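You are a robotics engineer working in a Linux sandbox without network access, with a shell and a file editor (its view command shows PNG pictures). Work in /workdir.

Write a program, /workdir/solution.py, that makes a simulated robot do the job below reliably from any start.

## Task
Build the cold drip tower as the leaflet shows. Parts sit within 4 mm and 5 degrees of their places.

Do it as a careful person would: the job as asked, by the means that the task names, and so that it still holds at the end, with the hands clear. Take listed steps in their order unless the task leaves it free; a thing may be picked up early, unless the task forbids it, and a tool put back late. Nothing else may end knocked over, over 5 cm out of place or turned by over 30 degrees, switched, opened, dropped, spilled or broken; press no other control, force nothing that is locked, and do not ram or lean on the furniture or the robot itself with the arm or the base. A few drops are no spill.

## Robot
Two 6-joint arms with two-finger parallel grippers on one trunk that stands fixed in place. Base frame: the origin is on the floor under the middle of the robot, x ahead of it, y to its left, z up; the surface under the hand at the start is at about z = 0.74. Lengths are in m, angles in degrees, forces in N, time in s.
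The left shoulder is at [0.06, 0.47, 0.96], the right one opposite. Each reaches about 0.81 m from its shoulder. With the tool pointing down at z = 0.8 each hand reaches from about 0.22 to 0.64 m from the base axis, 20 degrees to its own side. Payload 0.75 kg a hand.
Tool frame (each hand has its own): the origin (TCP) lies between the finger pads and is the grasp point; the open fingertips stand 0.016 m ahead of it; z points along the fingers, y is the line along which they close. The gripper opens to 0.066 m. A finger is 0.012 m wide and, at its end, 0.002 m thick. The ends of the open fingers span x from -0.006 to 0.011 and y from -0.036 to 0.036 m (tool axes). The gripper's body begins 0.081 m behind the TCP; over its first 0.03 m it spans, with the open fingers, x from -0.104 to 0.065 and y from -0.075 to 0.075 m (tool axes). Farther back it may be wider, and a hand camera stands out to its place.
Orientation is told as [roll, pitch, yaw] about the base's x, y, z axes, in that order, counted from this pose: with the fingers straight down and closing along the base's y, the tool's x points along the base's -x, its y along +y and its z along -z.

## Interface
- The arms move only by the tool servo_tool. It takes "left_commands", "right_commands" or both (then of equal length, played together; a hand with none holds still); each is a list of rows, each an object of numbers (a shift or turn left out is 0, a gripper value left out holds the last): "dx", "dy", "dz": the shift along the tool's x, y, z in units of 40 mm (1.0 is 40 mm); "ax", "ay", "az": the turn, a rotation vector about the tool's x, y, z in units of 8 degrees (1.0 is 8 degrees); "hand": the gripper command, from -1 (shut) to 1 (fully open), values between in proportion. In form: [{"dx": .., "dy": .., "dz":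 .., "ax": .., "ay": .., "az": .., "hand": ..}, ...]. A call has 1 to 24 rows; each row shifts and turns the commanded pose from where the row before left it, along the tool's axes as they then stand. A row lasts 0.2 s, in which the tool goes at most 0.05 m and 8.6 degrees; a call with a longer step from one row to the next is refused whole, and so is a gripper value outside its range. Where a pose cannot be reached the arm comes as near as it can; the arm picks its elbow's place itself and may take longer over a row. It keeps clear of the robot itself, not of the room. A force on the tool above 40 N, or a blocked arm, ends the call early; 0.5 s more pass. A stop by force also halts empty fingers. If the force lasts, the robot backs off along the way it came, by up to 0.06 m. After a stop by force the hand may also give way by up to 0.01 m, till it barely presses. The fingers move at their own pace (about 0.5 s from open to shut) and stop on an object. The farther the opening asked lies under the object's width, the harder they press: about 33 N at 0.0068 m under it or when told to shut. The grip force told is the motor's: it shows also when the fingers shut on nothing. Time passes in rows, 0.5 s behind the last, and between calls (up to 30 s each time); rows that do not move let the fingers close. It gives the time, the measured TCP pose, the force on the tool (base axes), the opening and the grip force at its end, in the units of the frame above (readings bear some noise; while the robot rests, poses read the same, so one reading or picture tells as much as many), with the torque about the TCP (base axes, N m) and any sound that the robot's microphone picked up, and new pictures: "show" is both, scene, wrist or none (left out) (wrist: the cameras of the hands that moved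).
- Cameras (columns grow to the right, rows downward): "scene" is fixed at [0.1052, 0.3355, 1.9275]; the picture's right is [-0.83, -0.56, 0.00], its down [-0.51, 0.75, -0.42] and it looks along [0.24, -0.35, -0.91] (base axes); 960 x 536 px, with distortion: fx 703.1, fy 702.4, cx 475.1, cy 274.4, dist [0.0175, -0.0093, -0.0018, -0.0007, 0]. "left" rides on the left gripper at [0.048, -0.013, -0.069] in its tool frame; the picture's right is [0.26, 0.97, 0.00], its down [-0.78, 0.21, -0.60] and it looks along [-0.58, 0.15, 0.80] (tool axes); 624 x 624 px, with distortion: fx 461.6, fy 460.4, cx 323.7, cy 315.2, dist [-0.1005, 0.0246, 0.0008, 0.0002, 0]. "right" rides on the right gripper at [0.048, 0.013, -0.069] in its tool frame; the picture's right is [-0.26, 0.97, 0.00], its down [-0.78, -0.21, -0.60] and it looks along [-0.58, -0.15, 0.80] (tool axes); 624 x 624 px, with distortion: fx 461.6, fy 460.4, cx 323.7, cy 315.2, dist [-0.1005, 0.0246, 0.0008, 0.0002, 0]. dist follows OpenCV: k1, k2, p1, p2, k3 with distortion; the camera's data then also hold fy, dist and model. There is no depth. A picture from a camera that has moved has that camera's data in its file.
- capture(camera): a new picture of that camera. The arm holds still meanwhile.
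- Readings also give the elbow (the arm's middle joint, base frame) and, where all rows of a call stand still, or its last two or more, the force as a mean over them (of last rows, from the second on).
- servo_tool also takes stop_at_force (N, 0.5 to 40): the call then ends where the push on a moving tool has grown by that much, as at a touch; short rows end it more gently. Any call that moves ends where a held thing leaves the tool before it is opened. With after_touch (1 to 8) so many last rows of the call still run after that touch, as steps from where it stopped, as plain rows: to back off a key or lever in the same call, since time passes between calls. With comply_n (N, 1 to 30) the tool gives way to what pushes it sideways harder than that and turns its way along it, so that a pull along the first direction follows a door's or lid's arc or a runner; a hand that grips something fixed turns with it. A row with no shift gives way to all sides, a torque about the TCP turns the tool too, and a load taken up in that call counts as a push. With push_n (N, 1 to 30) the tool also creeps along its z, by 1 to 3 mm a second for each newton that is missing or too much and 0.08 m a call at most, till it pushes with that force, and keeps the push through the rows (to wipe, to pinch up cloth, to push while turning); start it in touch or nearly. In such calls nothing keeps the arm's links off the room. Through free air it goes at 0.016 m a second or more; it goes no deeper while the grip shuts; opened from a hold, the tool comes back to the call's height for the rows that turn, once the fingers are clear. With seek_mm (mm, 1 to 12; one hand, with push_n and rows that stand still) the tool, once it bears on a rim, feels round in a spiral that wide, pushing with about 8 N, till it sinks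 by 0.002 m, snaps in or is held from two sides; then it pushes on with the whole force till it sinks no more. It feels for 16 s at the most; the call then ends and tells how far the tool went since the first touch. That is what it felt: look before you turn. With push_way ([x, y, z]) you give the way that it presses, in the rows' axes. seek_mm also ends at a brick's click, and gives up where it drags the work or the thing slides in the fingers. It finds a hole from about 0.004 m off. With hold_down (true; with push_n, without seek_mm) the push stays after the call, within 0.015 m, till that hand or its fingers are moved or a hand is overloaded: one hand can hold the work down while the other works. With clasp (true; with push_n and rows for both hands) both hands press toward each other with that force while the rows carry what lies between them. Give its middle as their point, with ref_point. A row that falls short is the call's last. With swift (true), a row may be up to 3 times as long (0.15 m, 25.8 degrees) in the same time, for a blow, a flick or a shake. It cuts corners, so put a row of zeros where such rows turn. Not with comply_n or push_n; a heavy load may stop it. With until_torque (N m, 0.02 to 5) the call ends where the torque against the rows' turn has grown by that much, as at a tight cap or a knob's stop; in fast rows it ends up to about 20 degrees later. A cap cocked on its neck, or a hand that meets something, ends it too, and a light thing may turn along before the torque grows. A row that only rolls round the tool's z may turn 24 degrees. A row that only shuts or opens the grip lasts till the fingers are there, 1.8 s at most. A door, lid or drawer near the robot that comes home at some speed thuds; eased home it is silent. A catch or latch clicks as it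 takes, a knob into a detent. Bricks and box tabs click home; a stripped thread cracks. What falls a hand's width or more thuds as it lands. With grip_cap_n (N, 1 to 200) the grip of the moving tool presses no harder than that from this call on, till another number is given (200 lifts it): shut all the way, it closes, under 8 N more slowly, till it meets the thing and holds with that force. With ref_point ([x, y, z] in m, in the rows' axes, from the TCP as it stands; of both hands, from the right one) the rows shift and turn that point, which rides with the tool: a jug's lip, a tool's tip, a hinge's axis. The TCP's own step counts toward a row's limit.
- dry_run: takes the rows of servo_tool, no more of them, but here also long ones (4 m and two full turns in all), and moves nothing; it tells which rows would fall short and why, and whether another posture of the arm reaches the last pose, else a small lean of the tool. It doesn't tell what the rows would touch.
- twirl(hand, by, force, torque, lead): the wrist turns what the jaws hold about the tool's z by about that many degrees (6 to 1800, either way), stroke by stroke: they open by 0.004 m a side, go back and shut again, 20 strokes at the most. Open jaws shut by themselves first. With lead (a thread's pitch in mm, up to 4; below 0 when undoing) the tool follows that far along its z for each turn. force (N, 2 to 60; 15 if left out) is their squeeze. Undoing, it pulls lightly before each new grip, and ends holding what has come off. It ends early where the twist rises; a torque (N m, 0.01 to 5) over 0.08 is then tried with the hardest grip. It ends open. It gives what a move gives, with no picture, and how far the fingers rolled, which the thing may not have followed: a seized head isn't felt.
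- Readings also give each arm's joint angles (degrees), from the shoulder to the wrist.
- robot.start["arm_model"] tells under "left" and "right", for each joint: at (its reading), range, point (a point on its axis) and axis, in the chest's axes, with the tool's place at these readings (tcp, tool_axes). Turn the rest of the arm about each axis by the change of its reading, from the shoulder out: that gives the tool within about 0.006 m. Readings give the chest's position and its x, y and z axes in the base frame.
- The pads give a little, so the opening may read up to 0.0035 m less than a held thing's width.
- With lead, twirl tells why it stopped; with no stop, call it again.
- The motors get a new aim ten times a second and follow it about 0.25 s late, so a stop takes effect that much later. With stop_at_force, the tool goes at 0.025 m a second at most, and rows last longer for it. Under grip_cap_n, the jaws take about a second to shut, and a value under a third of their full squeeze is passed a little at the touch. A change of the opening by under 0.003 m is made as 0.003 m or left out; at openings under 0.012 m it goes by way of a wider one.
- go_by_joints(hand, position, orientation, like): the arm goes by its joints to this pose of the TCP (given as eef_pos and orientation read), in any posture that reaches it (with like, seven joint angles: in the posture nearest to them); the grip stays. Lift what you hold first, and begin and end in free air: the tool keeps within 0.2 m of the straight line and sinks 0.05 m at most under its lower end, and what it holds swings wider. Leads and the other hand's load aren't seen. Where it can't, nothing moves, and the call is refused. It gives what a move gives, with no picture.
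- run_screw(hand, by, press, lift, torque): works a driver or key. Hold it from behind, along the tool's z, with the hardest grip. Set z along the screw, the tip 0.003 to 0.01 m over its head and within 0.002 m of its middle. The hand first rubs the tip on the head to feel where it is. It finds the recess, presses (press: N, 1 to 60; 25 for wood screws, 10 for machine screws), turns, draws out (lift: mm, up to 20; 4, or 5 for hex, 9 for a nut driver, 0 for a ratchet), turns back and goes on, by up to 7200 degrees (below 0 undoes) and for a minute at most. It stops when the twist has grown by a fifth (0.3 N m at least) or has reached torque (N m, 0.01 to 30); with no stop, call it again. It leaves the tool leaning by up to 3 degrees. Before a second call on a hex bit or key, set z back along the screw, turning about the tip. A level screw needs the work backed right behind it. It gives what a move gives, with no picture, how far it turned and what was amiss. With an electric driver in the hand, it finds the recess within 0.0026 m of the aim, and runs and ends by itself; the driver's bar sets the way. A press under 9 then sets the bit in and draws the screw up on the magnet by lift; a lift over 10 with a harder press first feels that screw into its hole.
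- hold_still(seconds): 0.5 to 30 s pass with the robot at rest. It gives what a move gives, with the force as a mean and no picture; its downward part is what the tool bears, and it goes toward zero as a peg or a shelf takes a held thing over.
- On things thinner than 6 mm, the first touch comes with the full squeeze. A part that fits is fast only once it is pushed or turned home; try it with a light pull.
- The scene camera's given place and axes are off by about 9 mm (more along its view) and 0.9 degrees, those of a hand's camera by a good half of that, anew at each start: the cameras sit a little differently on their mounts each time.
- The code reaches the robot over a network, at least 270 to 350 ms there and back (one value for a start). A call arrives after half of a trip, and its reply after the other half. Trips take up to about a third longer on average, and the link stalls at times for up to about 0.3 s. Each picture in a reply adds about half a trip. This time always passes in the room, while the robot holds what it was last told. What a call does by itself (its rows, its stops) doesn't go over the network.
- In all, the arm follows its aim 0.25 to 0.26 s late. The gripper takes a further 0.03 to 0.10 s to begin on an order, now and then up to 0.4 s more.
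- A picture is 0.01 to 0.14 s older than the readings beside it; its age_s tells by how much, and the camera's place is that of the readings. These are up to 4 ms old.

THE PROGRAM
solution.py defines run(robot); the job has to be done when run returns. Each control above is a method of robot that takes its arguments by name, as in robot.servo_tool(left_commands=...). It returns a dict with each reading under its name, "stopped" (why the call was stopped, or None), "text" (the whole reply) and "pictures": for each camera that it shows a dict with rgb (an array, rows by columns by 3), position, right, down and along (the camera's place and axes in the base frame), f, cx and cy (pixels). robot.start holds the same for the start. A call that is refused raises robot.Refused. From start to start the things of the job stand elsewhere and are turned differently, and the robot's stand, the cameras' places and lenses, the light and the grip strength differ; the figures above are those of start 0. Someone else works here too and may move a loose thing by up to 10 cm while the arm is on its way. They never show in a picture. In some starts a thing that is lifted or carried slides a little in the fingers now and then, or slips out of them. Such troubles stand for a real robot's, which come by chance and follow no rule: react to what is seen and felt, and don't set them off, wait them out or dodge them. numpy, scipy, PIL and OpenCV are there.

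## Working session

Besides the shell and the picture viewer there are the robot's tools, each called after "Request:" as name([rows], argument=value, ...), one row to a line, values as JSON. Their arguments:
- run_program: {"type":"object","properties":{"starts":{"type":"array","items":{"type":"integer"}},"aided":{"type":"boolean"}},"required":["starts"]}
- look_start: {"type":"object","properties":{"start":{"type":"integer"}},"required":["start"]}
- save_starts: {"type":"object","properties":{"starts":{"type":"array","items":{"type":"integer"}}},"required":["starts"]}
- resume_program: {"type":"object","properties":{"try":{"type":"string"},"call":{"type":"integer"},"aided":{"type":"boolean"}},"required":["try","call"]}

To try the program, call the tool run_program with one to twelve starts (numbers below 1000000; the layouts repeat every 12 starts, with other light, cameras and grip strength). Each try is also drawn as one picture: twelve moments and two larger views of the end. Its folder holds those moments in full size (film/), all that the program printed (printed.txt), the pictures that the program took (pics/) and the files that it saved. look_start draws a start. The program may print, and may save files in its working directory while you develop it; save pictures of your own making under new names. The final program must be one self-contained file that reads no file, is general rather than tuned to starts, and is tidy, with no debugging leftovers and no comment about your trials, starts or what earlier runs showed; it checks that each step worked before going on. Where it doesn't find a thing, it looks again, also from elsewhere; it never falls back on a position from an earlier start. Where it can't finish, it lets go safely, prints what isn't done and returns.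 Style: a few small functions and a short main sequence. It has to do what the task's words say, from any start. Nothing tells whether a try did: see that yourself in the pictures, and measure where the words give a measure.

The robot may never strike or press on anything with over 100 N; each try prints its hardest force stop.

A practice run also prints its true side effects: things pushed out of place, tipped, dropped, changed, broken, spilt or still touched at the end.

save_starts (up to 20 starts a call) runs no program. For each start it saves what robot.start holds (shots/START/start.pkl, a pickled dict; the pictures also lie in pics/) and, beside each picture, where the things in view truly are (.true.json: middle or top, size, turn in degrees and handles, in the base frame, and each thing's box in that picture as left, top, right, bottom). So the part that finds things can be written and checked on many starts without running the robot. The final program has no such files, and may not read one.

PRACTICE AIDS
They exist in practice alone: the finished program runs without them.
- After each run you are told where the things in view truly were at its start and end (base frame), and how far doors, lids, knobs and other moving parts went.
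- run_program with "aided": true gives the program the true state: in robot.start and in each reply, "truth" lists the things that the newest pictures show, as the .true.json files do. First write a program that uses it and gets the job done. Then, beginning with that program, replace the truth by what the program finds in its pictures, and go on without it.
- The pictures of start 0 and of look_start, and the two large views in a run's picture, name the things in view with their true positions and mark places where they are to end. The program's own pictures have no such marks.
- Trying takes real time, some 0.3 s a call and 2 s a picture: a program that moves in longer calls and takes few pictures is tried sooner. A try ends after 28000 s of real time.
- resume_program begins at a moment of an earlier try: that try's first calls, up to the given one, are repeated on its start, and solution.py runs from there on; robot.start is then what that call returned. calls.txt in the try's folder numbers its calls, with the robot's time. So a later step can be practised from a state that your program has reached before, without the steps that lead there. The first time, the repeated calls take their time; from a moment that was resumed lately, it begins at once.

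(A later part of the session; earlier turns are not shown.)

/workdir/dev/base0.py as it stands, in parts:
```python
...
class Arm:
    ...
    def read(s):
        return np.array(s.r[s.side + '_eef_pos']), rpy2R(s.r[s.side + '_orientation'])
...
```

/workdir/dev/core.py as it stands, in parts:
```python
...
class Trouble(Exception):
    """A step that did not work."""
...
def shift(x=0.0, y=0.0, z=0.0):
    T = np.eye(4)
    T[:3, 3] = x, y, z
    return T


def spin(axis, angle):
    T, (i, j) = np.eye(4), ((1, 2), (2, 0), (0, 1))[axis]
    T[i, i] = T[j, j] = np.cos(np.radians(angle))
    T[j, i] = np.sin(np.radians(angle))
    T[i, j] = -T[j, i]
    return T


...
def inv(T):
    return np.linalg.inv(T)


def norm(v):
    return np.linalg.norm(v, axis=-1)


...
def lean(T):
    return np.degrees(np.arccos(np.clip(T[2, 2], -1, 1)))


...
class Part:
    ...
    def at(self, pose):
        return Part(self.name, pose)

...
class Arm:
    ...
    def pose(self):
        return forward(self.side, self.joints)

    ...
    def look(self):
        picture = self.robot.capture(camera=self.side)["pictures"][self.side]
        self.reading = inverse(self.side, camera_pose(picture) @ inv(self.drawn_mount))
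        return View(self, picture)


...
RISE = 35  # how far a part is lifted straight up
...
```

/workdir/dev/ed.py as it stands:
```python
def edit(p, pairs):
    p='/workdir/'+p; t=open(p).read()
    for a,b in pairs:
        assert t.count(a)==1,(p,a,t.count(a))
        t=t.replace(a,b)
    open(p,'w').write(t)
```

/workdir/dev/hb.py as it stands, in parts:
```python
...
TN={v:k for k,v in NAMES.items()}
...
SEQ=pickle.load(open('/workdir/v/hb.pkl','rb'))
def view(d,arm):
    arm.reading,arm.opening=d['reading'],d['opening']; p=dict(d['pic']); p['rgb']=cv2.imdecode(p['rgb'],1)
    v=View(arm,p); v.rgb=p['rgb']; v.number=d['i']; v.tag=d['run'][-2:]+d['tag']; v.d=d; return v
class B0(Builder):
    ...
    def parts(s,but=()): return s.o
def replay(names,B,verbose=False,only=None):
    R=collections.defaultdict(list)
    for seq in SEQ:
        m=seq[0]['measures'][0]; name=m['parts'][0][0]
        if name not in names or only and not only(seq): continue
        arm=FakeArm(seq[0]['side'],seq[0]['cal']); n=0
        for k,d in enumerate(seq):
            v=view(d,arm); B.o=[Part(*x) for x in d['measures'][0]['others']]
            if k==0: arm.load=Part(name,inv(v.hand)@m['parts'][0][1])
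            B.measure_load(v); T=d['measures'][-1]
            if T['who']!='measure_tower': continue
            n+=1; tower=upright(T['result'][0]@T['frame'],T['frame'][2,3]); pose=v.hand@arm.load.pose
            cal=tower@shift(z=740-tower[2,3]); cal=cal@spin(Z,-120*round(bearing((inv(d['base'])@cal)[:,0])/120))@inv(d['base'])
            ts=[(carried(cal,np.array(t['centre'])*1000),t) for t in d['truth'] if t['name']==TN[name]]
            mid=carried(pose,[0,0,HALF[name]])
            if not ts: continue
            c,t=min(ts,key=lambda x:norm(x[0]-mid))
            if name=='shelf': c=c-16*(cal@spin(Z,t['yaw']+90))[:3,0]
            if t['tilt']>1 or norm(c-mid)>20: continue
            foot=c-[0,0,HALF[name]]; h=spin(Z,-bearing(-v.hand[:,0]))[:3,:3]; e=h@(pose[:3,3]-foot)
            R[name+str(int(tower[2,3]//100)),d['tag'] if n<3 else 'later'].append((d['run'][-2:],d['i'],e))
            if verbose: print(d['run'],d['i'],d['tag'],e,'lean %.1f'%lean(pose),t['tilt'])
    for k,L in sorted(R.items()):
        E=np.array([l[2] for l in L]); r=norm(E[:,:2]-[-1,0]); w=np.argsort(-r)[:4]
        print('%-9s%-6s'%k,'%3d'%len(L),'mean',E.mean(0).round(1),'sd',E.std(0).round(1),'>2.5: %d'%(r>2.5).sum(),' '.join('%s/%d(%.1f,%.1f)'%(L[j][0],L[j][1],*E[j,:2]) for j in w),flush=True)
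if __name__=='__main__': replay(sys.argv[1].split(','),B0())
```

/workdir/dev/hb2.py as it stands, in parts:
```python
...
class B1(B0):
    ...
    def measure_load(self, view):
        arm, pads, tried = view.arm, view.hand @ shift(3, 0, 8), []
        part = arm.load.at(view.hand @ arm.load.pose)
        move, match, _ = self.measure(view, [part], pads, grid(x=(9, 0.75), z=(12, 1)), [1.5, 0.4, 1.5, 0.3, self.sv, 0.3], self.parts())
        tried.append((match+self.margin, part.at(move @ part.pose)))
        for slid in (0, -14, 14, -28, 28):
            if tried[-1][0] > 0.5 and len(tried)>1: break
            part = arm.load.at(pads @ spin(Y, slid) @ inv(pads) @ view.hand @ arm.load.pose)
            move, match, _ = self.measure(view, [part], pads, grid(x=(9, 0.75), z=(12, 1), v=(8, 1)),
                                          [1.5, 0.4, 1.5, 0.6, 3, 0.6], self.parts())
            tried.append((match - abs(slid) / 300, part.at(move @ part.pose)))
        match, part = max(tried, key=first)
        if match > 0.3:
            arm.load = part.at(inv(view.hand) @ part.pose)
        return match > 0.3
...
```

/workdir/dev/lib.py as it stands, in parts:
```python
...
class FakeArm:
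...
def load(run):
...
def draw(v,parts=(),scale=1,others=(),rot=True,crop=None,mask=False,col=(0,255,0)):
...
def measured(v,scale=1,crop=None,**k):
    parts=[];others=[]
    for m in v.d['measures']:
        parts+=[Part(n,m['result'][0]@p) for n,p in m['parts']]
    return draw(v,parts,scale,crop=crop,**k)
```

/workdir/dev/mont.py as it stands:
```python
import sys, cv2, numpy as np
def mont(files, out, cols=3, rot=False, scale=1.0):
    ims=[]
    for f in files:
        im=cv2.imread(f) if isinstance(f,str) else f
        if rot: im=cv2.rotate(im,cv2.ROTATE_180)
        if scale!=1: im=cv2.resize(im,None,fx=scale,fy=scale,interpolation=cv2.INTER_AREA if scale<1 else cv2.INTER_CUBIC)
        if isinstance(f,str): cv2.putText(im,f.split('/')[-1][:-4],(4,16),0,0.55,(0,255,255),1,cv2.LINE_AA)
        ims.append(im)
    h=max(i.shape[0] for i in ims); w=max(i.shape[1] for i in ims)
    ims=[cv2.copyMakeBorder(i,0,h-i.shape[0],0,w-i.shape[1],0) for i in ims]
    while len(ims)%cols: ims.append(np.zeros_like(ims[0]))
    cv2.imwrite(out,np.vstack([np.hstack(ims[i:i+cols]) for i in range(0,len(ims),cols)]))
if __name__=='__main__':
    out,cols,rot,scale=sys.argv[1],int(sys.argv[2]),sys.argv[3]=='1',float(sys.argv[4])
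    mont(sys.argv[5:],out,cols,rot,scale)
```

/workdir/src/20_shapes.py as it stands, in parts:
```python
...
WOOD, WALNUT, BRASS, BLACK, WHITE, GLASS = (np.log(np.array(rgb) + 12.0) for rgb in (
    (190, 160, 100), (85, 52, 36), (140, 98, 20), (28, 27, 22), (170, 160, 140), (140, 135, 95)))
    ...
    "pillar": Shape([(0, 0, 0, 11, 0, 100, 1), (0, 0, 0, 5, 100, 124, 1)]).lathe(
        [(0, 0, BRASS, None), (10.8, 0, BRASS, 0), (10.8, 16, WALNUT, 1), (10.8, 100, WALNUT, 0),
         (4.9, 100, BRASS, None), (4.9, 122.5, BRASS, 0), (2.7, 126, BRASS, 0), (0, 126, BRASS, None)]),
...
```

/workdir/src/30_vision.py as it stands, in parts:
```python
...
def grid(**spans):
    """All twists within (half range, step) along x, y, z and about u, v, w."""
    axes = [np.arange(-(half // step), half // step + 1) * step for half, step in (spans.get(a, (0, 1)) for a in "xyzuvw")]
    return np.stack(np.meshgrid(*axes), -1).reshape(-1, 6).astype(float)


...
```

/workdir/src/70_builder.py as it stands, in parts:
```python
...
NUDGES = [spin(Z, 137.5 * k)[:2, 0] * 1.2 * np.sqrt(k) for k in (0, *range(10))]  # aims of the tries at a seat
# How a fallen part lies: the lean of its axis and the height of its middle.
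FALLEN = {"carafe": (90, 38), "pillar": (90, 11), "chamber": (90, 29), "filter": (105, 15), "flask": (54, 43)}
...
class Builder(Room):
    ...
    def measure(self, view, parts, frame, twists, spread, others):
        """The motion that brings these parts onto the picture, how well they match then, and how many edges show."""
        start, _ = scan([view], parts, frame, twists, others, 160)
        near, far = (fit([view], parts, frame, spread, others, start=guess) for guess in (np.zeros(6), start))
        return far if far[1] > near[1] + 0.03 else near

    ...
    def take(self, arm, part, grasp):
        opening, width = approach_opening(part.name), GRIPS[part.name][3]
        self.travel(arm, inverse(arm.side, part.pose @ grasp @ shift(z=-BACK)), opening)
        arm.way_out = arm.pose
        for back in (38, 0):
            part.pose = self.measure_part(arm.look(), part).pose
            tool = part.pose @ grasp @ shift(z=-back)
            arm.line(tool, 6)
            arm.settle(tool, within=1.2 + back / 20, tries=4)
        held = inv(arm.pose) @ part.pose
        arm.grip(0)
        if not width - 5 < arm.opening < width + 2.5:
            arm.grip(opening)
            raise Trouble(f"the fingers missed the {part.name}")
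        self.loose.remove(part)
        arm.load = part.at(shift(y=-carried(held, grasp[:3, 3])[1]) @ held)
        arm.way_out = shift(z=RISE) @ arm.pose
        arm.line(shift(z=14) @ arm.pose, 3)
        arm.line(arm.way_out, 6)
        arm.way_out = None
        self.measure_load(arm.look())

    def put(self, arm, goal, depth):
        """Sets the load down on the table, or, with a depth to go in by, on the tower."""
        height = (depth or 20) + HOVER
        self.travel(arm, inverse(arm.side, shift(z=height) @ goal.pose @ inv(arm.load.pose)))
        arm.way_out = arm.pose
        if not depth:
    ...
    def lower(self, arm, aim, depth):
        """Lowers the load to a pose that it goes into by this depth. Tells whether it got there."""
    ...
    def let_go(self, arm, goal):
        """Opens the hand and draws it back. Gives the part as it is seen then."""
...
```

```bash
cd /workdir && python3 - <<'E'
import re
t=open('dev/hb.py').read()
t=t.replace("            if t['tilt']>1 or norm(c-mid)>20: continue\n","            if norm(c-mid)>20: continue\n            if t['tilt']>1:\n                TL.append('%s %s/%d %s true %.1f got %.1f mid %.1f'%(name,d['run'][-2:],d['i'],d['tag'],t['tilt'],lean(pose),norm(c-mid))); continue\n")
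t=t.replace("R=collections.defaultdict(list)\n","R=collections.defaultdict(list); TL=[]\n")
t=t.replace("if __name__","    print(len(TL),'tilted;','; '.join(l for l in TL if abs(float(l.split()[4])-float(l.split()[6]))>1.2))\nif __name__")
open('dev/hb.py','w').write(t)
t=open('dev/hb2.py').read()
t+='''
N=['carafe','shelf','chamber','filter','flask','lid']
if k=='n0': replay(N,B0())
if k=='n1': B=B1(); B.sv=0.1; B.margin=0.1; replay(N,B)
'''
open('dev/hb2.py','w').write(t)
E
cd dev; export OMP_NUM_THREADS=1; (python3 hb2.py n0 > ../v/o0.txt; python3 hb2.py 0 > ../v/oa.txt) & (python3 hb2.py n1 > ../v/ob.txt; python3 hb2.py c > ../v/oc.txt); wait; tail -n 30 ../v/o0.txt ../v/ob.txt; tail -n 1 ../v/oa.txt ../v/oc.txt
```

```text
==> ../v/o0.txt <==
carafe7  later    5 mean [-2.2  0.1  0.5] sd [0.7 0.4 0.3] >2.5: 0 32/65(-3.1,0.6) 38/28(-3.0,0.2) 32/66(-2.0,-0.5) 20/23(-1.7,0.0)
carafe7  lower   15 mean [-2.3  0.4  0.5] sd [0.9 0.7 0.5] >2.5: 2 38/26(-4.6,0.5) 18/22(-2.8,2.0) 34/23(-3.4,0.4) 32/64(-3.3,0.3)
carafe7  put     17 mean [-1.2  0.2  0.6] sd [0.7 0.6 0.5] >2.5: 0 33/44(-1.3,1.5) 13/21(0.4,0.3) 14/35(-2.4,0.3) 18/21(-1.8,1.1)
chamber8 later    4 mean [-0.3 -1.2  0.9] sd [0.5 0.7 0.8] >2.5: 0 36/139(0.1,-1.9) 36/140(-0.7,-1.7) 31/55(0.3,-0.1) 33/78(-0.8,-0.9)
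chamber8 lower   13 mean [-1.2  0.   0.8] sd [0.6 0.9 0.4] >2.5: 0 12/58(-2.0,-1.8) 13/52(-1.6,1.5) 32/97(0.4,0.3) 36/138(-1.2,-1.3)
chamber8 put     16 mean [-0.4 -0.1  0.6] sd [0.9 0.6 0.7] >2.5: 1 31/53(2.3,0.3) 20/52(0.9,0.2) 36/137(0.0,-1.2) 32/96(0.4,0.0)
filter8  lower   15 mean [-0.7 -0.2  2.2] sd [1.2 0.7 0.5] >2.5: 1 36/146(2.0,-1.2) 32/103(1.2,-1.0) 33/84(-2.8,-0.1) 37/66(0.7,0.4)
filter8  put     15 mean [-0.5  0.   2.1] sd [0.7 0.8 0.7] >2.5: 0 36/145(0.5,-1.2) 32/102(0.7,-0.0) 12/63(-1.2,-1.6) 39/66(-1.0,-1.4)
flask9   later    1 mean [-0.7  0.1  0.2] sd [0. 0. 0.] >2.5: 0 32/154(-0.7,0.1)
flask9   lower   12 mean [-1.2  0.2  0.3] sd [0.8 0.8 0.4] >2.5: 0 20/91(-2.8,-0.1) 36/193(-1.0,-1.8) 31/123(0.5,0.8) 13/88(-0.3,1.2)
flask9   put     13 mean [-1.3  0.3  0.2] sd [0.6 0.7 0.5] >2.5: 0 19/87(-0.3,1.5) 12/144(-2.4,0.2) 36/192(-0.6,-1.3) 17/121(-1.9,0.9)
lid10    later    9 mean [ 0.6 -0.9  0.2] sd [0.9 0.9 0.4] >2.5: 4 32/162(1.8,-0.0) 32/163(1.7,-0.2) 36/201(0.4,-2.3) 32/161(1.5,-0.2)
lid10    lower   11 mean [-0.7  0.3  0.2] sd [1.  0.9 0.3] >2.5: 1 31/129(1.4,1.1) 36/199(-0.3,-2.2) 13/94(-0.4,1.4) 14/128(-2.4,0.4)
lid10    put     15 mean [-0.7  0.4  0.5] sd [1.  0.9 0.4] >2.5: 1 32/160(1.5,1.0) 36/198(-0.2,-2.1) 31/128(0.2,1.7) 32/159(0.7,0.5)
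shelf8   later    2 mean [-0.   0.4  0.9] sd [0.2 0.4 0.1] >2.5: 0 30/47(0.2,0.0) 30/81(-0.3,0.8)
shelf8   lower   20 mean [-0.4  0.1  0.8] sd [0.5 0.4 0.5] >2.5: 0 37/54(0.5,0.3) 13/46(0.4,0.3) 30/121(0.3,0.5) 39/55(0.1,-0.3)
shelf8   put     22 mean [-0.3  0.2  0.7] sd [0.5 0.5 0.6] >2.5: 0 30/156(0.5,0.2) 30/80(0.2,0.9) 37/53(0.4,0.2) 30/120(0.3,0.4)
shelf9   later    2 mean [-0.9  0.2  0.3] sd [0.4 0.6 0.5] >2.5: 0 31/117(-0.6,0.8) 12/139(-1.3,-0.4)
shelf9   lower   11 mean [-0.5 -0.3  0.4] sd [0.7 0.5 0.5] >2.5: 0 19/82(0.6,-0.2) 13/82(-0.9,-1.6) 39/91(0.4,-0.3) 34/115(0.1,-0.6)
shelf9   put     10 mean [-0.2 -0.4  0.4] sd [1.4 0.6 0.6] >2.5: 1 12/100(3.3,-0.2) 17/103(0.1,-1.4) 19/81(0.3,-0.8) 36/186(-2.3,-0.7)
24 tilted; carafe 15/21 put true 3.0 got 1.4 mid 1.5; carafe 15/23 lower true 2.0 got 0.4 mid 1.4; carafe 20/22 put true 2.0 got 0.3 mid 1.7; carafe 34/22 put true 2.0 got 3.5 mid 2.3

==> ../v/ob.txt <==
carafe7  later    5 mean [ 0.1 -0.2  0.9] sd [1.3 0.7 0.8] >2.5: 1 32/66(2.3,-1.1) 20/23(0.4,-0.4) 32/65(-0.1,-0.5) 38/28(-1.5,0.6)
carafe7  lower   15 mean [-0.3  0.2  0.2] sd [0.9 0.6 0.5] >2.5: 0 37/29(1.0,0.7) 32/64(0.8,-0.5) 18/22(-0.0,1.4) 17/22(0.5,0.3)
carafe7  put     17 mean [-0.6  0.2  0.5] sd [0.7 0.7 0.5] >2.5: 0 35/23(0.4,0.6) 39/30(0.1,-0.8) 33/44(-1.4,1.3) 13/21(-0.4,1.2)
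chamber8 later    4 mean [-0.1 -1.2  0.8] sd [0.4 0.7 0.8] >2.5: 0 36/139(0.1,-1.9) 36/140(0.2,-1.7) 31/55(0.3,-0.1) 33/78(-0.8,-0.9)
chamber8 lower   13 mean [-0.9 -0.1  0.7] sd [0.6 0.9 0.4] >2.5: 0 12/58(-2.0,-1.8) 32/97(0.5,0.3) 13/52(-1.3,1.4) 36/138(-1.2,-1.3)
chamber8 put     16 mean [-0.4 -0.1  0.6] sd [1.  0.6 0.7] >2.5: 1 31/53(2.6,0.3) 20/52(1.1,0.1) 36/137(-0.0,-1.2) 32/96(0.6,0.0)
filter8  lower   15 mean [-0.9 -0.2  2.5] sd [1.3 0.7 0.6] >2.5: 1 36/146(2.0,-1.2) 33/84(-3.4,-0.1) 32/103(0.9,-1.0) 37/66(0.8,0.4)
filter8  put     15 mean [-0.7  0.1  2.5] sd [0.6 0.9 0.6] >2.5: 0 36/145(0.4,-1.2) 12/63(-1.3,-1.6) 39/66(-1.3,-1.4) 13/57(-0.7,1.2)
flask9   later    1 mean [-0.5  0.1  0.3] sd [0. 0. 0.] >2.5: 0 32/154(-0.5,0.1)
flask9   lower   12 mean [-1.1  0.2  0.3] sd [0.8 0.9 0.4] >2.5: 0 13/88(-1.2,1.9) 31/123(0.7,0.8) 36/193(-1.3,-1.6) 20/91(-2.4,-0.0)
flask9   put     13 mean [-1.2  0.4  0.2] sd [0.6 0.8 0.5] >2.5: 0 19/87(-0.0,1.6) 13/87(-1.4,1.7) 12/144(-2.4,0.2) 36/192(-0.7,-1.2)
lid10    later    9 mean [ 0.6 -0.9  0.2] sd [1.  0.9 0.4] >2.5: 4 32/162(1.9,-0.0) 32/163(1.8,-0.2) 36/201(0.3,-2.3) 32/161(1.6,-0.2)
lid10    lower   11 mean [-0.7  0.4  0.2] sd [1.  0.9 0.3] >2.5: 1 31/129(1.2,1.2) 36/199(-0.4,-2.1) 13/94(-0.4,1.4) 14/128(-2.3,0.4)
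lid10    put     15 mean [-0.7  0.4  0.5] sd [1.  0.9 0.4] >2.5: 1 32/160(1.5,0.9) 36/198(-0.3,-2.1) 31/128(0.1,1.7) 32/159(0.8,0.4)
shelf8   later    2 mean [-0.2  0.4  1. ] sd [0.  0.4 0.2] >2.5: 0 30/81(-0.2,0.8) 30/47(-0.2,-0.1)
shelf8   lower   20 mean [-0.4  0.1  0.8] sd [0.6 0.4 0.5] >2.5: 0 37/54(0.5,0.3) 30/121(0.4,0.5) 13/46(0.3,0.3) 20/47(0.1,0.4)
shelf8   put     22 mean [-0.3  0.2  0.7] sd [0.5 0.5 0.6] >2.5: 0 30/80(0.3,0.9) 30/156(0.4,0.3) 37/53(0.4,0.2) 30/120(0.3,0.4)
shelf9   later    2 mean [-0.9  0.2  0.3] sd [0.5 0.6 0.5] >2.5: 0 31/117(-0.4,0.8) 12/139(-1.3,-0.4)
shelf9   lower   11 mean [-0.4 -0.2  0.3] sd [0.7 0.5 0.5] >2.5: 0 19/82(0.7,-0.1) 13/82(-0.8,-1.5) 39/91(0.4,-0.3) 34/115(0.1,-0.6)
shelf9   put     10 mean [-0.3 -0.3  0.4] sd [0.9 0.6 0.6] >2.5: 0 12/100(1.1,0.2) 17/103(0.2,-1.3) 19/81(0.4,-0.7) 36/186(-2.3,-0.7)
24 tilted; carafe 15/21 put true 3.0 got 1.4 mid 1.5; carafe 15/23 lower true 2.0 got 0.3 mid 1.4; carafe 20/22 put true 2.0 got 0.5 mid 1.5
==> ../v/oa.txt <==
31 tilted; pillar 13/40 lower true 2.0 got 0.7 mid 2.2; pillar 14/41 put true 2.0 got 0.6 mid 1.4; pillar 19/34 lower true 3.0 got 1.4 mid 2.1; pillar 31/81 put true 3.0 got 0.9 mid 2.3; pillar 31/82 put true 3.0 got 1.0 mid 2.7; pillar 31/83 put true 3.0 got 0.4 mid 2.8; pillar 32/72 put true 2.0 got 0.5 mid 2.1; pillar 34/79 put true 2.0 got 0.6 mid 2.5; pillar 34/81 lower true 2.0 got 0.7 mid 2.1; pillar 35/100 put true 2.0 got 0.6 mid 2.5; pillar 35/130 put true 2.0 got 0.5 mid 2.2; pillar 35/131 put true 2.0 got 0.1 mid 1.3; pillar 36/82 lower true 2.0 got 0.6 mid 2.8; pillar 36/90 put true 8.0 got 1.8 mid 19.2; pillar 36/91 put true 10.0 got 1.3 mid 19.3; pillar 36/92 put true 9.0 got 3.5 mid 18.4

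==> ../v/oc.txt <==
33 tilted; pillar 12/27 put true 3.0 got 0.5 mid 2.9; pillar 13/28 lower true 2.0 got 0.3 mid 2.9; pillar 13/40 lower true 2.0 got 0.4 mid 2.4; pillar 19/28 lower true 2.0 got 0.7 mid 2.0; pillar 19/34 lower true 3.0 got 0.2 mid 2.3; pillar 20/35 lower true 2.0 got 0.4 mid 2.6; pillar 32/72 put true 2.0 got 0.2 mid 2.0; pillar 36/90 put true 8.0 got 10.3 mid 19.9; pillar 36/91 put true 10.0 got 1.2 mid 6.3; pillar 36/92 put true 9.0 got 3.6 mid 5.8; pillar 37/85 put true 8.0 got 26.0 mid 18.7; pillar 37/86 put true 3.0 got 11.1 mid 16.2
```

```bash
cd /workdir && python3 - <<'E'
import sys; sys.path.insert(0,'dev')
from ed import edit
edit('src/20_shapes.py',[("(10.8, 16, WALNUT, 1), (10.8, 100, WALNUT, 0)","(10.8, 16, WALNUT, 1), (10.8, 100, WALNUT, 1)")])
E
awk '/view 79 /,/view 94 /' runs/016_start36/trace.txt | cut -c1-190 | head -120
```

```text
[236 899s c152s]   view 79 measure_part pillar [-0.4 -0.4  0.   0.   0.   0. ] match 0.72 n 86
[241 905s c152s]     grip 20.5 force 33.1
[244 910s c153s]   view 80 measure_load pillar [ 0.6  0.1  0.5  0.5 -0.3 -0.3] match 0.90 n 71
[248 923s c154s]   view 81 measure_load pillar [ 2.5  0.   2.7 -0.3 -0.8  0.2] match 0.87 n 71
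[248 923s c154s]   view 81 measure_tower carafe [0. 0. 0. 0. 0. 0.] match 0.00 n 0
[256 936s c154s]   lowered True [ 0.5 -0.3  0.5 -0.  -0.2 -0.1] F [-11.5, -6.9, 1.2]
[257 938s c154s]   view 82 measure_load pillar [-0.1 -0.   0.5  0.   0.7 -0. ] match 0.80 n 68
[257 938s c154s]   view 82 measure_tower carafe [-0.9  0.4 -0.2  0.  -0.   0. ] match 0.73 n 15
[257 938s c154s]   sits 3 [ 0.3 -1.2  0.4  0.   0.6 -0.2]
[261 946s c155s]   view 83 measure_part pillar [ 0.3 -2.1  0.4  0.2  0.   0. ] match 0.91 n 78
[261 946s c155s]   sits 4 [-0.8 -1.6  0.4  0.2 -0.1  0. ]
[261 952s c158s] PLAN left tilt 38 pillar [533. 102. 752.] hd -60 -> pillar [507. -64. 762.] hd -56 final
[267 968s c159s]   view 84 measure_part pillar [-0.7  0.9  1.8  0.1 -0.   0. ] match 0.98 n 84
[270 973s c160s]   view 85 measure_part pillar [-0.2  0.4  0.1 -0.  -0.1 -0. ] match 0.96 n 85
[274 978s c160s]     grip 20.5 force 33.2
[277 985s c160s]   view 86 measure_load pillar [ 7.3 -0.2  5.5  0.2  1.3 -0.2] match 0.60 n 66
[280 995s c161s]   view 87 measure_load pillar [ 1.4  0.5  1.2 -1.4  4.4  1.2] match 0.62 n 52
[280 995s c161s]   view 87 measure_tower pillar [ 2.4 -0.7  1.4 -0.   0.1 -0.2] match 0.66 n 176
[288 1011s c161s]   lowered False [ 9.8  2.8 28.6  0.6 -2.4 -0.2] F [7.1, -5.3, 15.9]
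[290 1016s c162s]   view 88 measure_load pillar [ 5.2  0.4  5.  -1.   9.4  1. ] match 0.61 n 42
[290 1016s c162s]   view 88 measure_tower pillar [ 0.4 -0.3  1.2 -0.   0.   0.1] match 0.65 n 173
[298 1031s c162s]   lowered False [ 6.3 -0.3 21.6 -0.2 -1.3  0. ] F [6.3, -3.5, 14.9]
[300 1036s c163s]   view 89 measure_load pillar [ 0.1  0.7 -1.1 -0.6  2.5  1. ] match 0.25 n 49
[300 1036s c163s]   view 89 measure_load pillar [-0.9  0.6  0.1 -1.4 -1.2  1.2] match 0.30 n 56
[300 1037s c163s]   view 89 measure_load pillar [-2.1  0.5  1.4 -0.3 -1.8  0.9] match 0.44 n 42
[300 1037s c163s]   view 89 measure_load pillar [-0.4  0.4 -0.2 -1.6 -0.1  0.8] match 0.31 n 76
[300 1038s c163s]   view 89 measure_load pillar [ 9.2  0.1  3.9  0.1 -6.9 -0.7] match 0.43 n 42
[300 1038s c163s]   view 89 measure_tower pillar [ 0.1 -0.7  0.8  0.   0.   0.2] match 0.68 n 144
[308 1056s c163s]   lowered False [ 4.5 -0.7 18.1 -0.1 -1.2 -0.4] F [-0.7, 1.5, 17.0]
[310 1061s c164s]   view 90 measure_load pillar [-0.3 -0.2 -0.2  0.2 -2.  -0.4] match 0.41 n 43
[310 1061s c164s]   view 90 measure_load pillar [ 0.3  0.2 -0.4 -0.5  5.5  0.6] match 0.38 n 43
[310 1061s c164s]   view 90 measure_load pillar [ 0.1 -0.1  0.4  0.  -0.7 -0.1] match 0.25 n 40
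[310 1061s c164s]   view 90 measure_load pillar [10.7 -0.7  7.2  0.4 -6.3 -0.4] match 0.28 n 58
[310 1061s c164s]   view 90 measure_load pillar [ 2.5 -1.5  5.5 -0.1 -2.7 -0.6] match 0.21 n 36
[310 1061s c164s]   view 90 measure_tower pillar [ 0.4 -1.   0.7 -0.  -0.  -0.1] match 0.71 n 137
[318 1076s c165s]   lowered False [ 3.9  0.1 16.2 -0.1 -0.9 -0.1] F [-2.3, 5.1, 15.4]
[320 1080s c165s]   view 91 measure_load pillar [-0.5  0.1 -0.1  0.1 -1.7 -0.2] match 0.32 n 42
[320 1080s c165s]   view 91 measure_load pillar [ 0.5  0.3 -0.7 -0.6  5.9  0.7] match 0.35 n 44
[320 1081s c165s]   view 91 measure_load pillar [ 0.9  0.2 -0.2 -0.   0.8  0.2] match 0.17 n 38
[320 1081s c165s]   view 91 measure_load pillar [10.4 -0.8  6.3  0.5 -5.5 -0.4] match 0.29 n 60
[320 1081s c165s]   view 91 measure_load pillar [ 2.1 -1.5  6.1 -0.1 -2.6 -0.6] match 0.20 n 37
[320 1081s c166s]   view 91 measure_tower pillar [-0.   0.1  0.5 -0.  -0.  -0.1] match 0.73 n 142
[328 1095s c166s]   lowered False [ 4.3 -0.4 16.4 -0.5 -0.8 -0. ] F [-3.3, 3.9, 14.6]
[330 1100s c166s]   view 92 measure_load pillar [ 0.3 -0.1  0.4  0.3 -4.  -0.6] match 0.41 n 42
[330 1100s c166s]   view 92 measure_load pillar [ 0.7  0.1  0.1 -0.4  3.9  0.4] match 0.36 n 46
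[330 1100s c166s]   view 92 measure_load pillar [-0.4 -0.1 -0.2  0.1 -1.3 -0.3] match 0.17 n 41
[330 1100s c166s]   view 92 measure_load pillar [ 9.7 -0.7  6.4  0.3 -6.1 -0.3] match 0.23 n 62
[330 1100s c166s]   view 92 measure_load pillar [11.  -0.9  5.6 -0.  -4.3 -0.1] match 0.36 n 37
[330 1101s c167s]   view 92 measure_tower pillar [-0.3 -0.2  0.2 -0.  -0.   0. ] match 0.65 n 150
[338 1113s c167s]   lowered False [ 3.3  1.8 15.   0.1 -0.8  0.4] F [-4.6, 3.6, 14.1]
[340 1117s c167s]   view 93 measure_load pillar [ 0.3 -0.1 -0.3  0.3 -2.1 -0.5] match 0.40 n 42
[340 1117s c167s]   view 93 measure_load pillar [ 0.7  0.3 -0.9 -0.5  4.6  0.5] match 0.26 n 49
[340 1118s c167s]   view 93 measure_load pillar [11.5 -0.7  5.2  0.1 -2.7 -0.4] match 0.24 n 41
[340 1118s c168s]   view 93 measure_load pillar [ 8.2 -0.8  6.1  0.4 -5.6 -0.3] match 0.16 n 67
[340 1118s c168s]   view 93 measure_load pillar [10.5 -1.   5.9  0.  -5.1 -0.5] match 0.42 n 41
[340 1119s c168s]   view 93 measure_tower pillar [-0.1  0.4  1.   0.  -0.   0.1] match 0.63 n 172
[348 1130s c168s]   lowered False [ 2.6  1.4 13.7  0.3 -0.8  0.2] F [-3.5, 4.0, 8.3]
[350 1134s c168s]   view 94 measure_load pillar [ 0.3  0.3 -0.9  0.2 -2.6 -0.3] match 0.34 n 45
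```

```bash
cd /workdir/dev && OMP_NUM_THREADS=1 python3 tw.py 016_start36 78 95
```

```text
81 put right pillar tower err [-1.3  0.5] yaw 0.1 m0.00 n0 load err [-3.2 -2.   0.7] m0.87 true [ 604. -118.  857.] [0]
82 lower right pillar tower err [-2.2  0.9] yaw 0.1 m0.73 n15 load err [-2.7 -1.7  0.4] m0.80 true [ 604. -119.  825.] [2]
87 put left pillar tower err [0.2 0.3] yaw -0.1 m0.66 n176 load err [ 0.8 -2.8 29.1] m0.62 true [504. -60. 826.] [6]
88 put left pillar tower err [0.7 0. ] yaw 0.0 m0.65 n173 load err [ 1.6 -3.  21.9] m0.61 true [504. -63. 826.] [9]
89 put left pillar tower err [ 0.8 -0.6] yaw 0.2 m0.68 n144 load err [ 0.2 -2.5 23.5] m0.44 true [501. -62. 826.] [8]
90 put left pillar tower err [ 1.2 -1.6] yaw 0.2 m0.71 n137 load err [ 9.  -6.6 16.8] m0.41 true [495. -64. 826.] [8]
91 put left pillar tower err [ 1.2 -1.5] yaw 0.1 m0.73 n142 load err [ 12.9 -10.   15.4] m0.35 true [496. -66. 826.] [10]
92 put left pillar tower err [ 1.  -1.7] yaw 0.2 m0.65 n150 load err [10.1 -8.  14.6] m0.41 true [497. -64. 826.] [9]
93 put left pillar tower err [ 0.8 -1.3] yaw 0.2 m0.63 n172 load err [-1.   6.1  5.7] m0.42 true [493. -65. 829.] [9]
94 put left pillar tower err [ 0.9 -1. ] yaw 0.3 m0.70 n150 load err [ 5.  -1.9  0.4] m0.43 true [495. -63. 838.] [13]
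95 put left pillar tower err [ 0.8 -0.9] yaw 0.1 m0.92 n77 load err [ 1.2 -1.   1.8] m0.79 true [497. -64. 856.] [4]
```

```bash
cd /workdir/dev && OMP_NUM_THREADS=1 python3 - <<'E'
from lib import *
arms,V,calls=load('016_start36')
for i in range(85,96):
    v=V[i]; print(i,v.opening,v.hand[:3,3],[(np.array(t['centre'])*1000,t['tilt']) for t in v.truth if t['name']=='walnut pillar' and norm(np.array(t['centre'])*1000-v.hand[:3,3])<80])
mont([measured(V[i]) if j else draw(V[i]) for j in (0,) for i in (85,86,87,88,92,95)],'/workdir/v/a.png',3)
E
```

```text
85 39.5 [523.27 125.32 877.84] [(array([529.,  97., 815.]), 0)]
86 21.7 [533.38 102.58 886.03] [(array([529.,  98., 815.]), 1)]
87 8.8 [511.48 -61.78 896.35] [(array([504., -60., 826.]), 6)]
88 8.8 [513.08 -66.18 895.55] [(array([504., -63., 826.]), 9)]
89 9.0 [508.86 -64.   894.99] [(array([501., -62., 826.]), 8)]
90 8.8 [506.37 -60.5  888.15] [(array([495., -64., 826.]), 8)]
91 8.5 [508.54 -64.19 886.85] [(array([496., -66., 826.]), 10)]
92 8.5 [509.35 -60.91 886.3 ] [(array([497., -64., 826.]), 9)]
93 8.5 [505.68 -62.68 889.07] [(array([493., -65., 829.]), 9)]
94 8.5 [510.09 -64.44 896.85] [(array([495., -63., 838.]), 13)]
95 8.5 [504.89 -59.1  916.5 ] [(array([497., -64., 856.]), 4)]
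```

View /workdir/v/a.png

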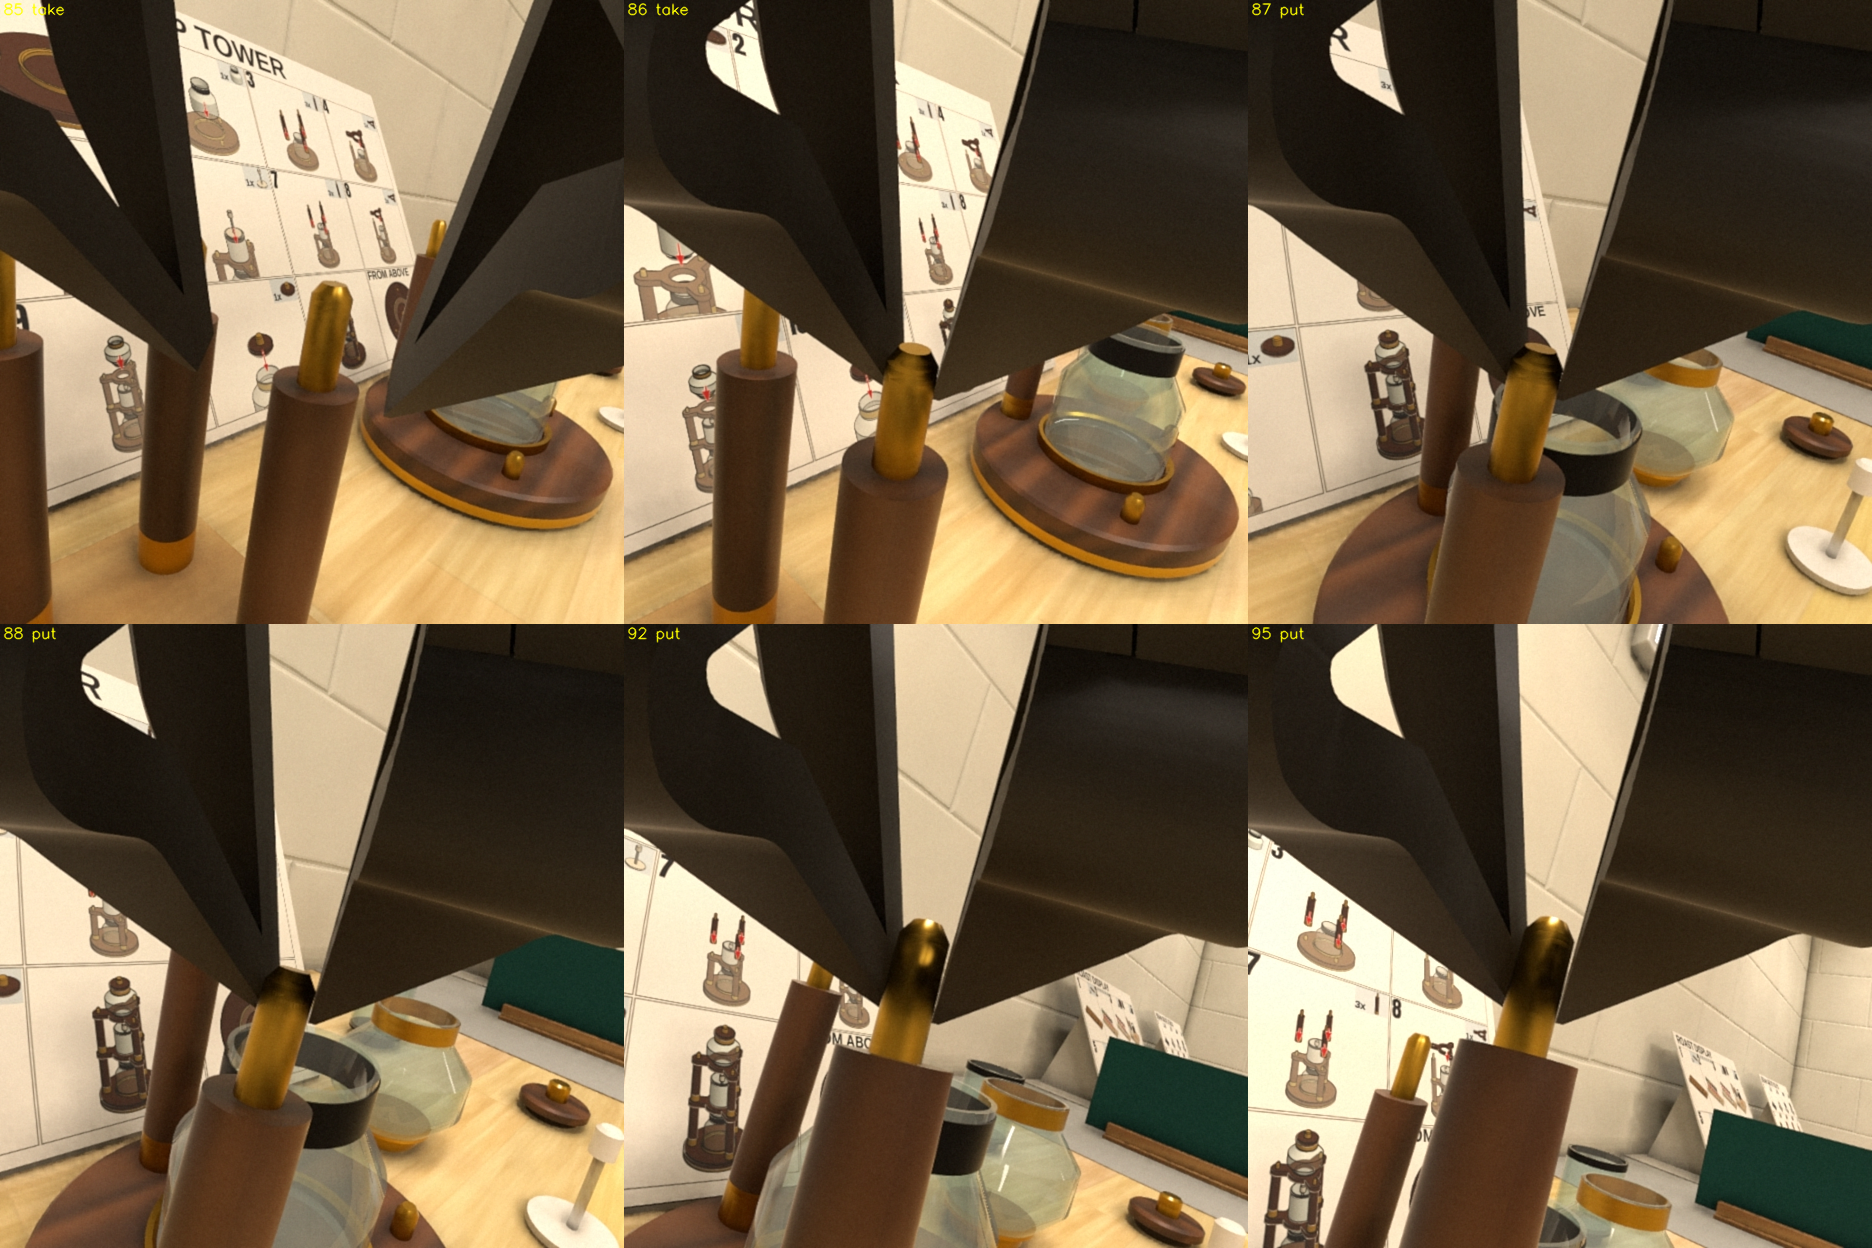

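```bash
cd /workdir && python3 - <<'E'
import sys; sys.path.insert(0,'dev')
from ed import edit
edit('src/70_builder.py',[('''        for slid in (0, -14, 14, -28, 28):
            part = arm.load.at(pads @ spin(Y, slid) @ inv(pads) @ view.hand @ arm.load.pose)
            move, match, _ = self.measure(view, [part], pads, grid(x=(9, 0.75), z=(12, 1), v=(8, 1)),
                                          [1.5, 0.4, 1.5, 0.6, 3, 0.6], self.parts())
            tried.append((match - abs(slid) / 300, part.at(move @ part.pose)))
            if tried[-1][0] > 0.5:
                break
        match, part = max(tried, key=first)
''','''        for drop, turn, doubt in SLIPS:
            part = arm.load.at(shift(z=-drop) @ pads @ spin(Y, turn) @ inv(pads) @ view.hand @ arm.load.pose)
            move, match, _ = self.measure(view, [part], pads, grid(x=(9, 0.75), z=(12, 1), v=(3 * doubt, 1)),
                                          [1.5, 0.4, 1.5, 0.3 + doubt / 10, doubt, 0.3 + doubt / 10], self.parts())
            tried.append((match - doubt / 30 - (drop + abs(turn)) / 400, part.at(move @ part.pose)))
            match, part = max(tried, key=first)
            if match > 0.68 and len(tried) > 1:
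                break
'''),
('''# How a fallen''','''# How a part may have slid in the fingers: how far down, by what turn about the pads, and the doubt of that turn.
SLIPS = [(0, 0, 0.1), (0, 0, 3), (18, 0, 1), (34, 0, 1), (0, -14, 3), (0, 14, 3), (0, -28, 3), (0, 28, 3)]
# How a fallen'''),
('''        self.measure_load(arm.look())

    def put(''','''        self.measure_load(arm.look())
        if (arm.pose @ arm.load.pose)[2, 3] < part.pose[2, 3] + RISE / 2:
            self.lower(arm, part.pose, 0)
            self.loose.append(self.let_go(arm, part))
            raise Trouble(f"the {part.name} has slid too far in the fingers")

    def put('''),
])
E
python3 dev/build.py dev/spy.py; cd dev; export OMP_NUM_THREADS=1; python3 hb2.py n0 > ../v/o0.txt & python3 hb2.py 0 > ../v/oa.txt; wait; cat ../v/o0.txt ../v/oa.txt
```

```text
carafe7  later    5 mean [ 0.1 -0.1  0.9] sd [1.3 0.7 0.8] >2.5: 1 32/66(2.3,-1.1) 20/23(0.4,-0.4) 32/65(-0.2,-0.4) 38/28(-1.5,0.6)
carafe7  lower   15 mean [-0.4  0.2  0.2] sd [1.  0.6 0.5] >2.5: 0 37/29(1.0,0.8) 32/64(0.8,-0.5) 18/22(-0.0,1.5) 17/22(0.5,0.3)
carafe7  put     17 mean [-0.6  0.3  0.5] sd [0.7 0.7 0.5] >2.5: 0 35/23(0.4,0.6) 33/44(-1.4,1.3) 39/30(0.1,-0.8) 13/21(-0.4,1.2)
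chamber8 later    4 mean [-0.1 -1.2  0.8] sd [0.4 0.7 0.8] >2.5: 0 36/139(0.1,-1.9) 36/140(0.2,-1.7) 31/55(0.3,-0.1) 33/78(-0.8,-0.9)
chamber8 lower   13 mean [-0.9 -0.1  0.7] sd [0.6 0.9 0.4] >2.5: 0 12/58(-1.9,-1.8) 13/52(-1.6,1.5) 32/97(0.5,0.3) 36/138(-1.2,-1.3)
chamber8 put     16 mean [-0.3 -0.1  0.6] sd [1.  0.6 0.7] >2.5: 1 31/53(2.6,0.3) 20/52(1.1,0.1) 36/137(-0.0,-1.2) 32/96(0.5,0.0)
filter8  lower   15 mean [-0.9 -0.2  2.4] sd [1.3 0.7 0.6] >2.5: 1 36/146(2.0,-1.2) 33/84(-3.4,-0.1) 32/103(0.8,-1.0) 37/66(0.8,0.4)
filter8  put     15 mean [-0.7  0.1  2.5] sd [0.6 0.9 0.6] >2.5: 0 36/145(0.4,-1.2) 12/63(-1.3,-1.6) 39/66(-1.3,-1.4) 13/57(-0.7,1.2)
flask9   later    1 mean [-0.5  0.1  0.3] sd [0. 0. 0.] >2.5: 0 32/154(-0.5,0.1)
flask9   lower   12 mean [-1.1  0.2  0.3] sd [0.8 0.9 0.4] >2.5: 0 13/88(-1.2,1.9) 31/123(0.7,0.8) 36/193(-1.3,-1.6) 20/91(-2.4,-0.0)
flask9   put     13 mean [-1.2  0.4  0.2] sd [0.6 0.8 0.5] >2.5: 0 19/87(0.0,1.6) 13/87(-1.4,1.8) 12/144(-2.3,0.2) 36/192(-0.7,-1.2)
lid10    later    9 mean [ 0.6 -0.9  0.2] sd [1.  0.9 0.4] >2.5: 4 32/162(1.9,-0.0) 32/163(1.8,-0.2) 36/201(0.3,-2.3) 32/161(1.6,-0.2)
lid10    lower   11 mean [-0.7  0.4  0.2] sd [1.  0.9 0.3] >2.5: 1 31/129(1.2,1.2) 36/199(-0.4,-2.2) 13/94(-0.4,1.4) 14/128(-2.3,0.4)
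lid10    put     15 mean [-0.7  0.4  0.5] sd [1.  0.9 0.4] >2.5: 1 32/160(1.5,0.9) 36/198(-0.3,-2.1) 31/128(0.1,1.7) 32/159(0.8,0.4)
shelf8   later    2 mean [-0.2  0.4  1. ] sd [0.  0.4 0.2] >2.5: 0 30/81(-0.2,0.8) 30/47(-0.2,-0.1)
shelf8   lower   20 mean [-0.4  0.1  0.8] sd [0.6 0.4 0.6] >2.5: 0 37/54(0.5,0.3) 30/121(0.3,0.5) 13/46(0.3,0.3) 20/47(0.1,0.4)
shelf8   put     22 mean [-0.3  0.2  0.7] sd [0.5 0.5 0.6] >2.5: 0 30/80(0.3,0.9) 30/156(0.4,0.3) 37/53(0.4,0.2) 30/120(0.4,0.4)
shelf9   later    2 mean [-0.9  0.2  0.3] sd [0.5 0.6 0.5] >2.5: 0 31/117(-0.4,0.8) 12/139(-1.3,-0.4)
shelf9   lower   11 mean [-0.4 -0.3  0.3] sd [0.7 0.5 0.5] >2.5: 0 19/82(0.7,-0.1) 13/82(-0.8,-1.5) 39/91(0.4,-0.3) 34/115(0.1,-0.6)
shelf9   put     10 mean [-0.3 -0.3  0.4] sd [0.9 0.6 0.6] >2.5: 0 12/100(1.1,0.2) 17/103(0.2,-1.3) 19/81(0.4,-0.7) 36/186(-2.3,-0.7)
24 tilted; carafe 15/21 put true 3.0 got 1.4 mid 1.5; carafe 15/23 lower true 2.0 got 0.3 mid 1.4; carafe 20/22 put true 2.0 got 0.5 mid 1.6
pillar7  later    5 mean [-1.6 -0.9  1.5] sd [0.9 0.9 0.6] >2.5: 1 32/73(-2.8,-2.4) 33/53(-2.2,-0.9) 18/47(-1.6,-1.2) 37/48(-0.0,0.1)
pillar7  lower   40 mean [-1.1 -0.4  1.1] sd [1.3 0.7 0.6] >2.5: 2 33/59(-5.0,-1.6) 17/28(-4.0,1.7) 20/41(1.2,0.2) 35/36(0.7,-1.1)
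pillar7  put     53 mean [-1.  -0.3  0.9] sd [1.2 0.7 0.6] >2.5: 4 33/58(-4.6,-1.7) 20/40(2.2,0.1) 18/45(1.8,-1.1) 36/81(-3.5,-0.9)
pillar8  later   22 mean [-0.2 -0.1  1. ] sd [1.3 0.8 0.6] >2.5: 2 20/73(2.9,0.4) 12/77(-3.6,-1.4) 32/116(-3.0,-1.3) 17/86(0.8,1.5)
pillar8  lower   39 mean [-0.8 -0.3  1.1] sd [1.  0.6 0.5] >2.5: 0 17/76(-3.2,-1.2) 35/97(1.1,-0.0) 12/95(0.5,-1.2) 37/78(-2.8,0.7)
pillar8  put     57 mean [-0.2 -0.1  1.1] sd [2.9 1.7 0.5] >2.5: 8 37/160(11.8,-1.2) 37/142(11.0,-2.0) 37/178(11.1,-1.4) 37/124(-1.5,10.8)
39 tilted; pillar 12/28 lower true 2.0 got 0.1 mid 2.3; pillar 13/28 lower true 2.0 got 0.3 mid 2.9; pillar 13/40 lower true 2.0 got 0.4 mid 2.4; pillar 19/28 lower true 2.0 got 0.7 mid 2.0; pillar 19/34 lower true 3.0 got 0.2 mid 2.3; pillar 20/35 lower true 2.0 got 0.4 mid 2.6; pillar 31/82 put true 3.0 got 0.9 mid 2.7; pillar 31/83 put true 3.0 got 0.3 mid 2.8; pillar 32/72 put true 2.0 got 0.2 mid 2.0; pillar 36/90 put true 8.0 got 4.7 mid 12.3; pillar 36/91 put true 10.0 got 2.7 mid 15.2; pillar 36/92 put true 9.0 got 0.8 mid 11.6; pillar 37/84 put true 8.0 got 9.3 mid 11.1; pillar 37/85 put true 8.0 got 13.4 mid 11.8; pillar 37/87 put true 7.0 got 15.4 mid 19.4
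```

```bash
cd /workdir && cat > dev/hb3.py <<'E'
"""hb3.py run first: replays one sequence and draws it"""
from hb import *
r,i0=sys.argv[1],int(sys.argv[2]); B=B0(); ims=[]
seq=next(s for s in SEQ if s[0]['run'][-2:]==r and any(d['i']==i0 for d in s))
f=B.measure
def m(*a):
    x=f(*a); print('%.2f'%x[1],end=' '); return x
B.measure=m
m0=seq[0]['measures'][0]; name=m0['parts'][0][0]; arm=FakeArm(seq[0]['side'],seq[0]['cal'])
for k,d in enumerate(seq):
    v=view(d,arm); B.o=[Part(*x) for x in d['measures'][0]['others']]
    if k==0: arm.load=Part(name,inv(v.hand)@m0['parts'][0][1])
    B.measure_load(v); p=arm.load.at(v.hand@arm.load.pose)
    t=min([(np.array(t['centre'])*1000,t['tilt']) for t in d['truth'] if t['name']==TN[name]],key=lambda t:norm(t[0]-p.middle))
    print(d['i'],d['opening'],p.middle,'%.1f'%lean(p.pose),t); ims.append(draw(v,[p],1,B.o))
mont(ims[:6],'/workdir/v/a.png',3)
E
cd dev; export OMP_NUM_THREADS=1; python3 hb3.py 36 90; python3 hb3.py 37 85
```

```text
0.59 0.55 0.55 0.88 86 21.7 [531.77 103.98 816.26] 0.8 (array([529.,  98., 815.]), 1)
0.26 0.59 0.20 0.03 0.45 0.54 0.13 0.35 87 8.8 [509.38 -54.82 826.44] 4.9 (array([504., -60., 826.]), 6)
0.36 0.53 0.24 0.01 0.36 0.61 0.38 0.56 88 8.8 [509.12 -56.89 826.26] 9.4 (array([504., -63., 826.]), 9)
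0.26 0.57 0.11 0.04 0.35 0.46 0.38 0.45 89 9.0 [506.37 -57.63 825.87] 7.5 (array([501., -62., 826.]), 8)
0.39 0.42 0.20 0.01 0.32 0.36 0.10 0.35 90 8.8 [511.5  -67.63 826.52] 4.7 (array([495., -64., 826.]), 8)
0.40 0.35 0.21 0.19 0.32 0.39 0.18 0.27 91 8.5 [514.68 -71.36 826.68] 2.7 (array([496., -66., 826.]), 10)
0.40 0.42 0.14 0.20 0.44 0.33 0.39 0.20 92 8.5 [513.36 -66.05 826.09] 0.8 (array([497., -64., 826.]), 9)
0.63 0.61 0.72 0.89 82 8.7 [381.93 175.41 818.49] 0.6 (array([382., 176., 818.]), 0)
0.67 0.67 0.46 0.39 0.66 0.64 0.58 0.28 83 8.9 [379.81  -5.37 942.24] 1.1 (array([380.,  -4., 941.]), 2)
0.15 0.61 0.11 0.03 0.37 0.48 0.32 0.47 84 9.299999999999999 [376.23 -10.69 939.03] 9.3 (array([378., -10., 940.]), 8)
0.17 0.24 0.06 0.06 0.36 0.59 0.33 0.46 85 9.5 [365.95  -8.27 939.4 ] 13.4 (array([371., -10., 940.]), 8)
0.32 0.78 0.22 0.18 0.32 0.86 86 9.0 [365.68  -6.54 938.76] 2.9 (array([367.,  -6., 939.]), 3)
0.23 0.31 0.11 0.02 0.15 0.70 0.15 0.66 87 9.9 [353.7   -8.88 941.45] 15.4 (array([362., -12., 940.]), 7)
0.26 0.33 0.15 0.11 0.54 0.22 0.70 0.10 88 8.5 [209.36  47.54 816.78] 33.9 (array([210.,  49., 817.]), 33)
```

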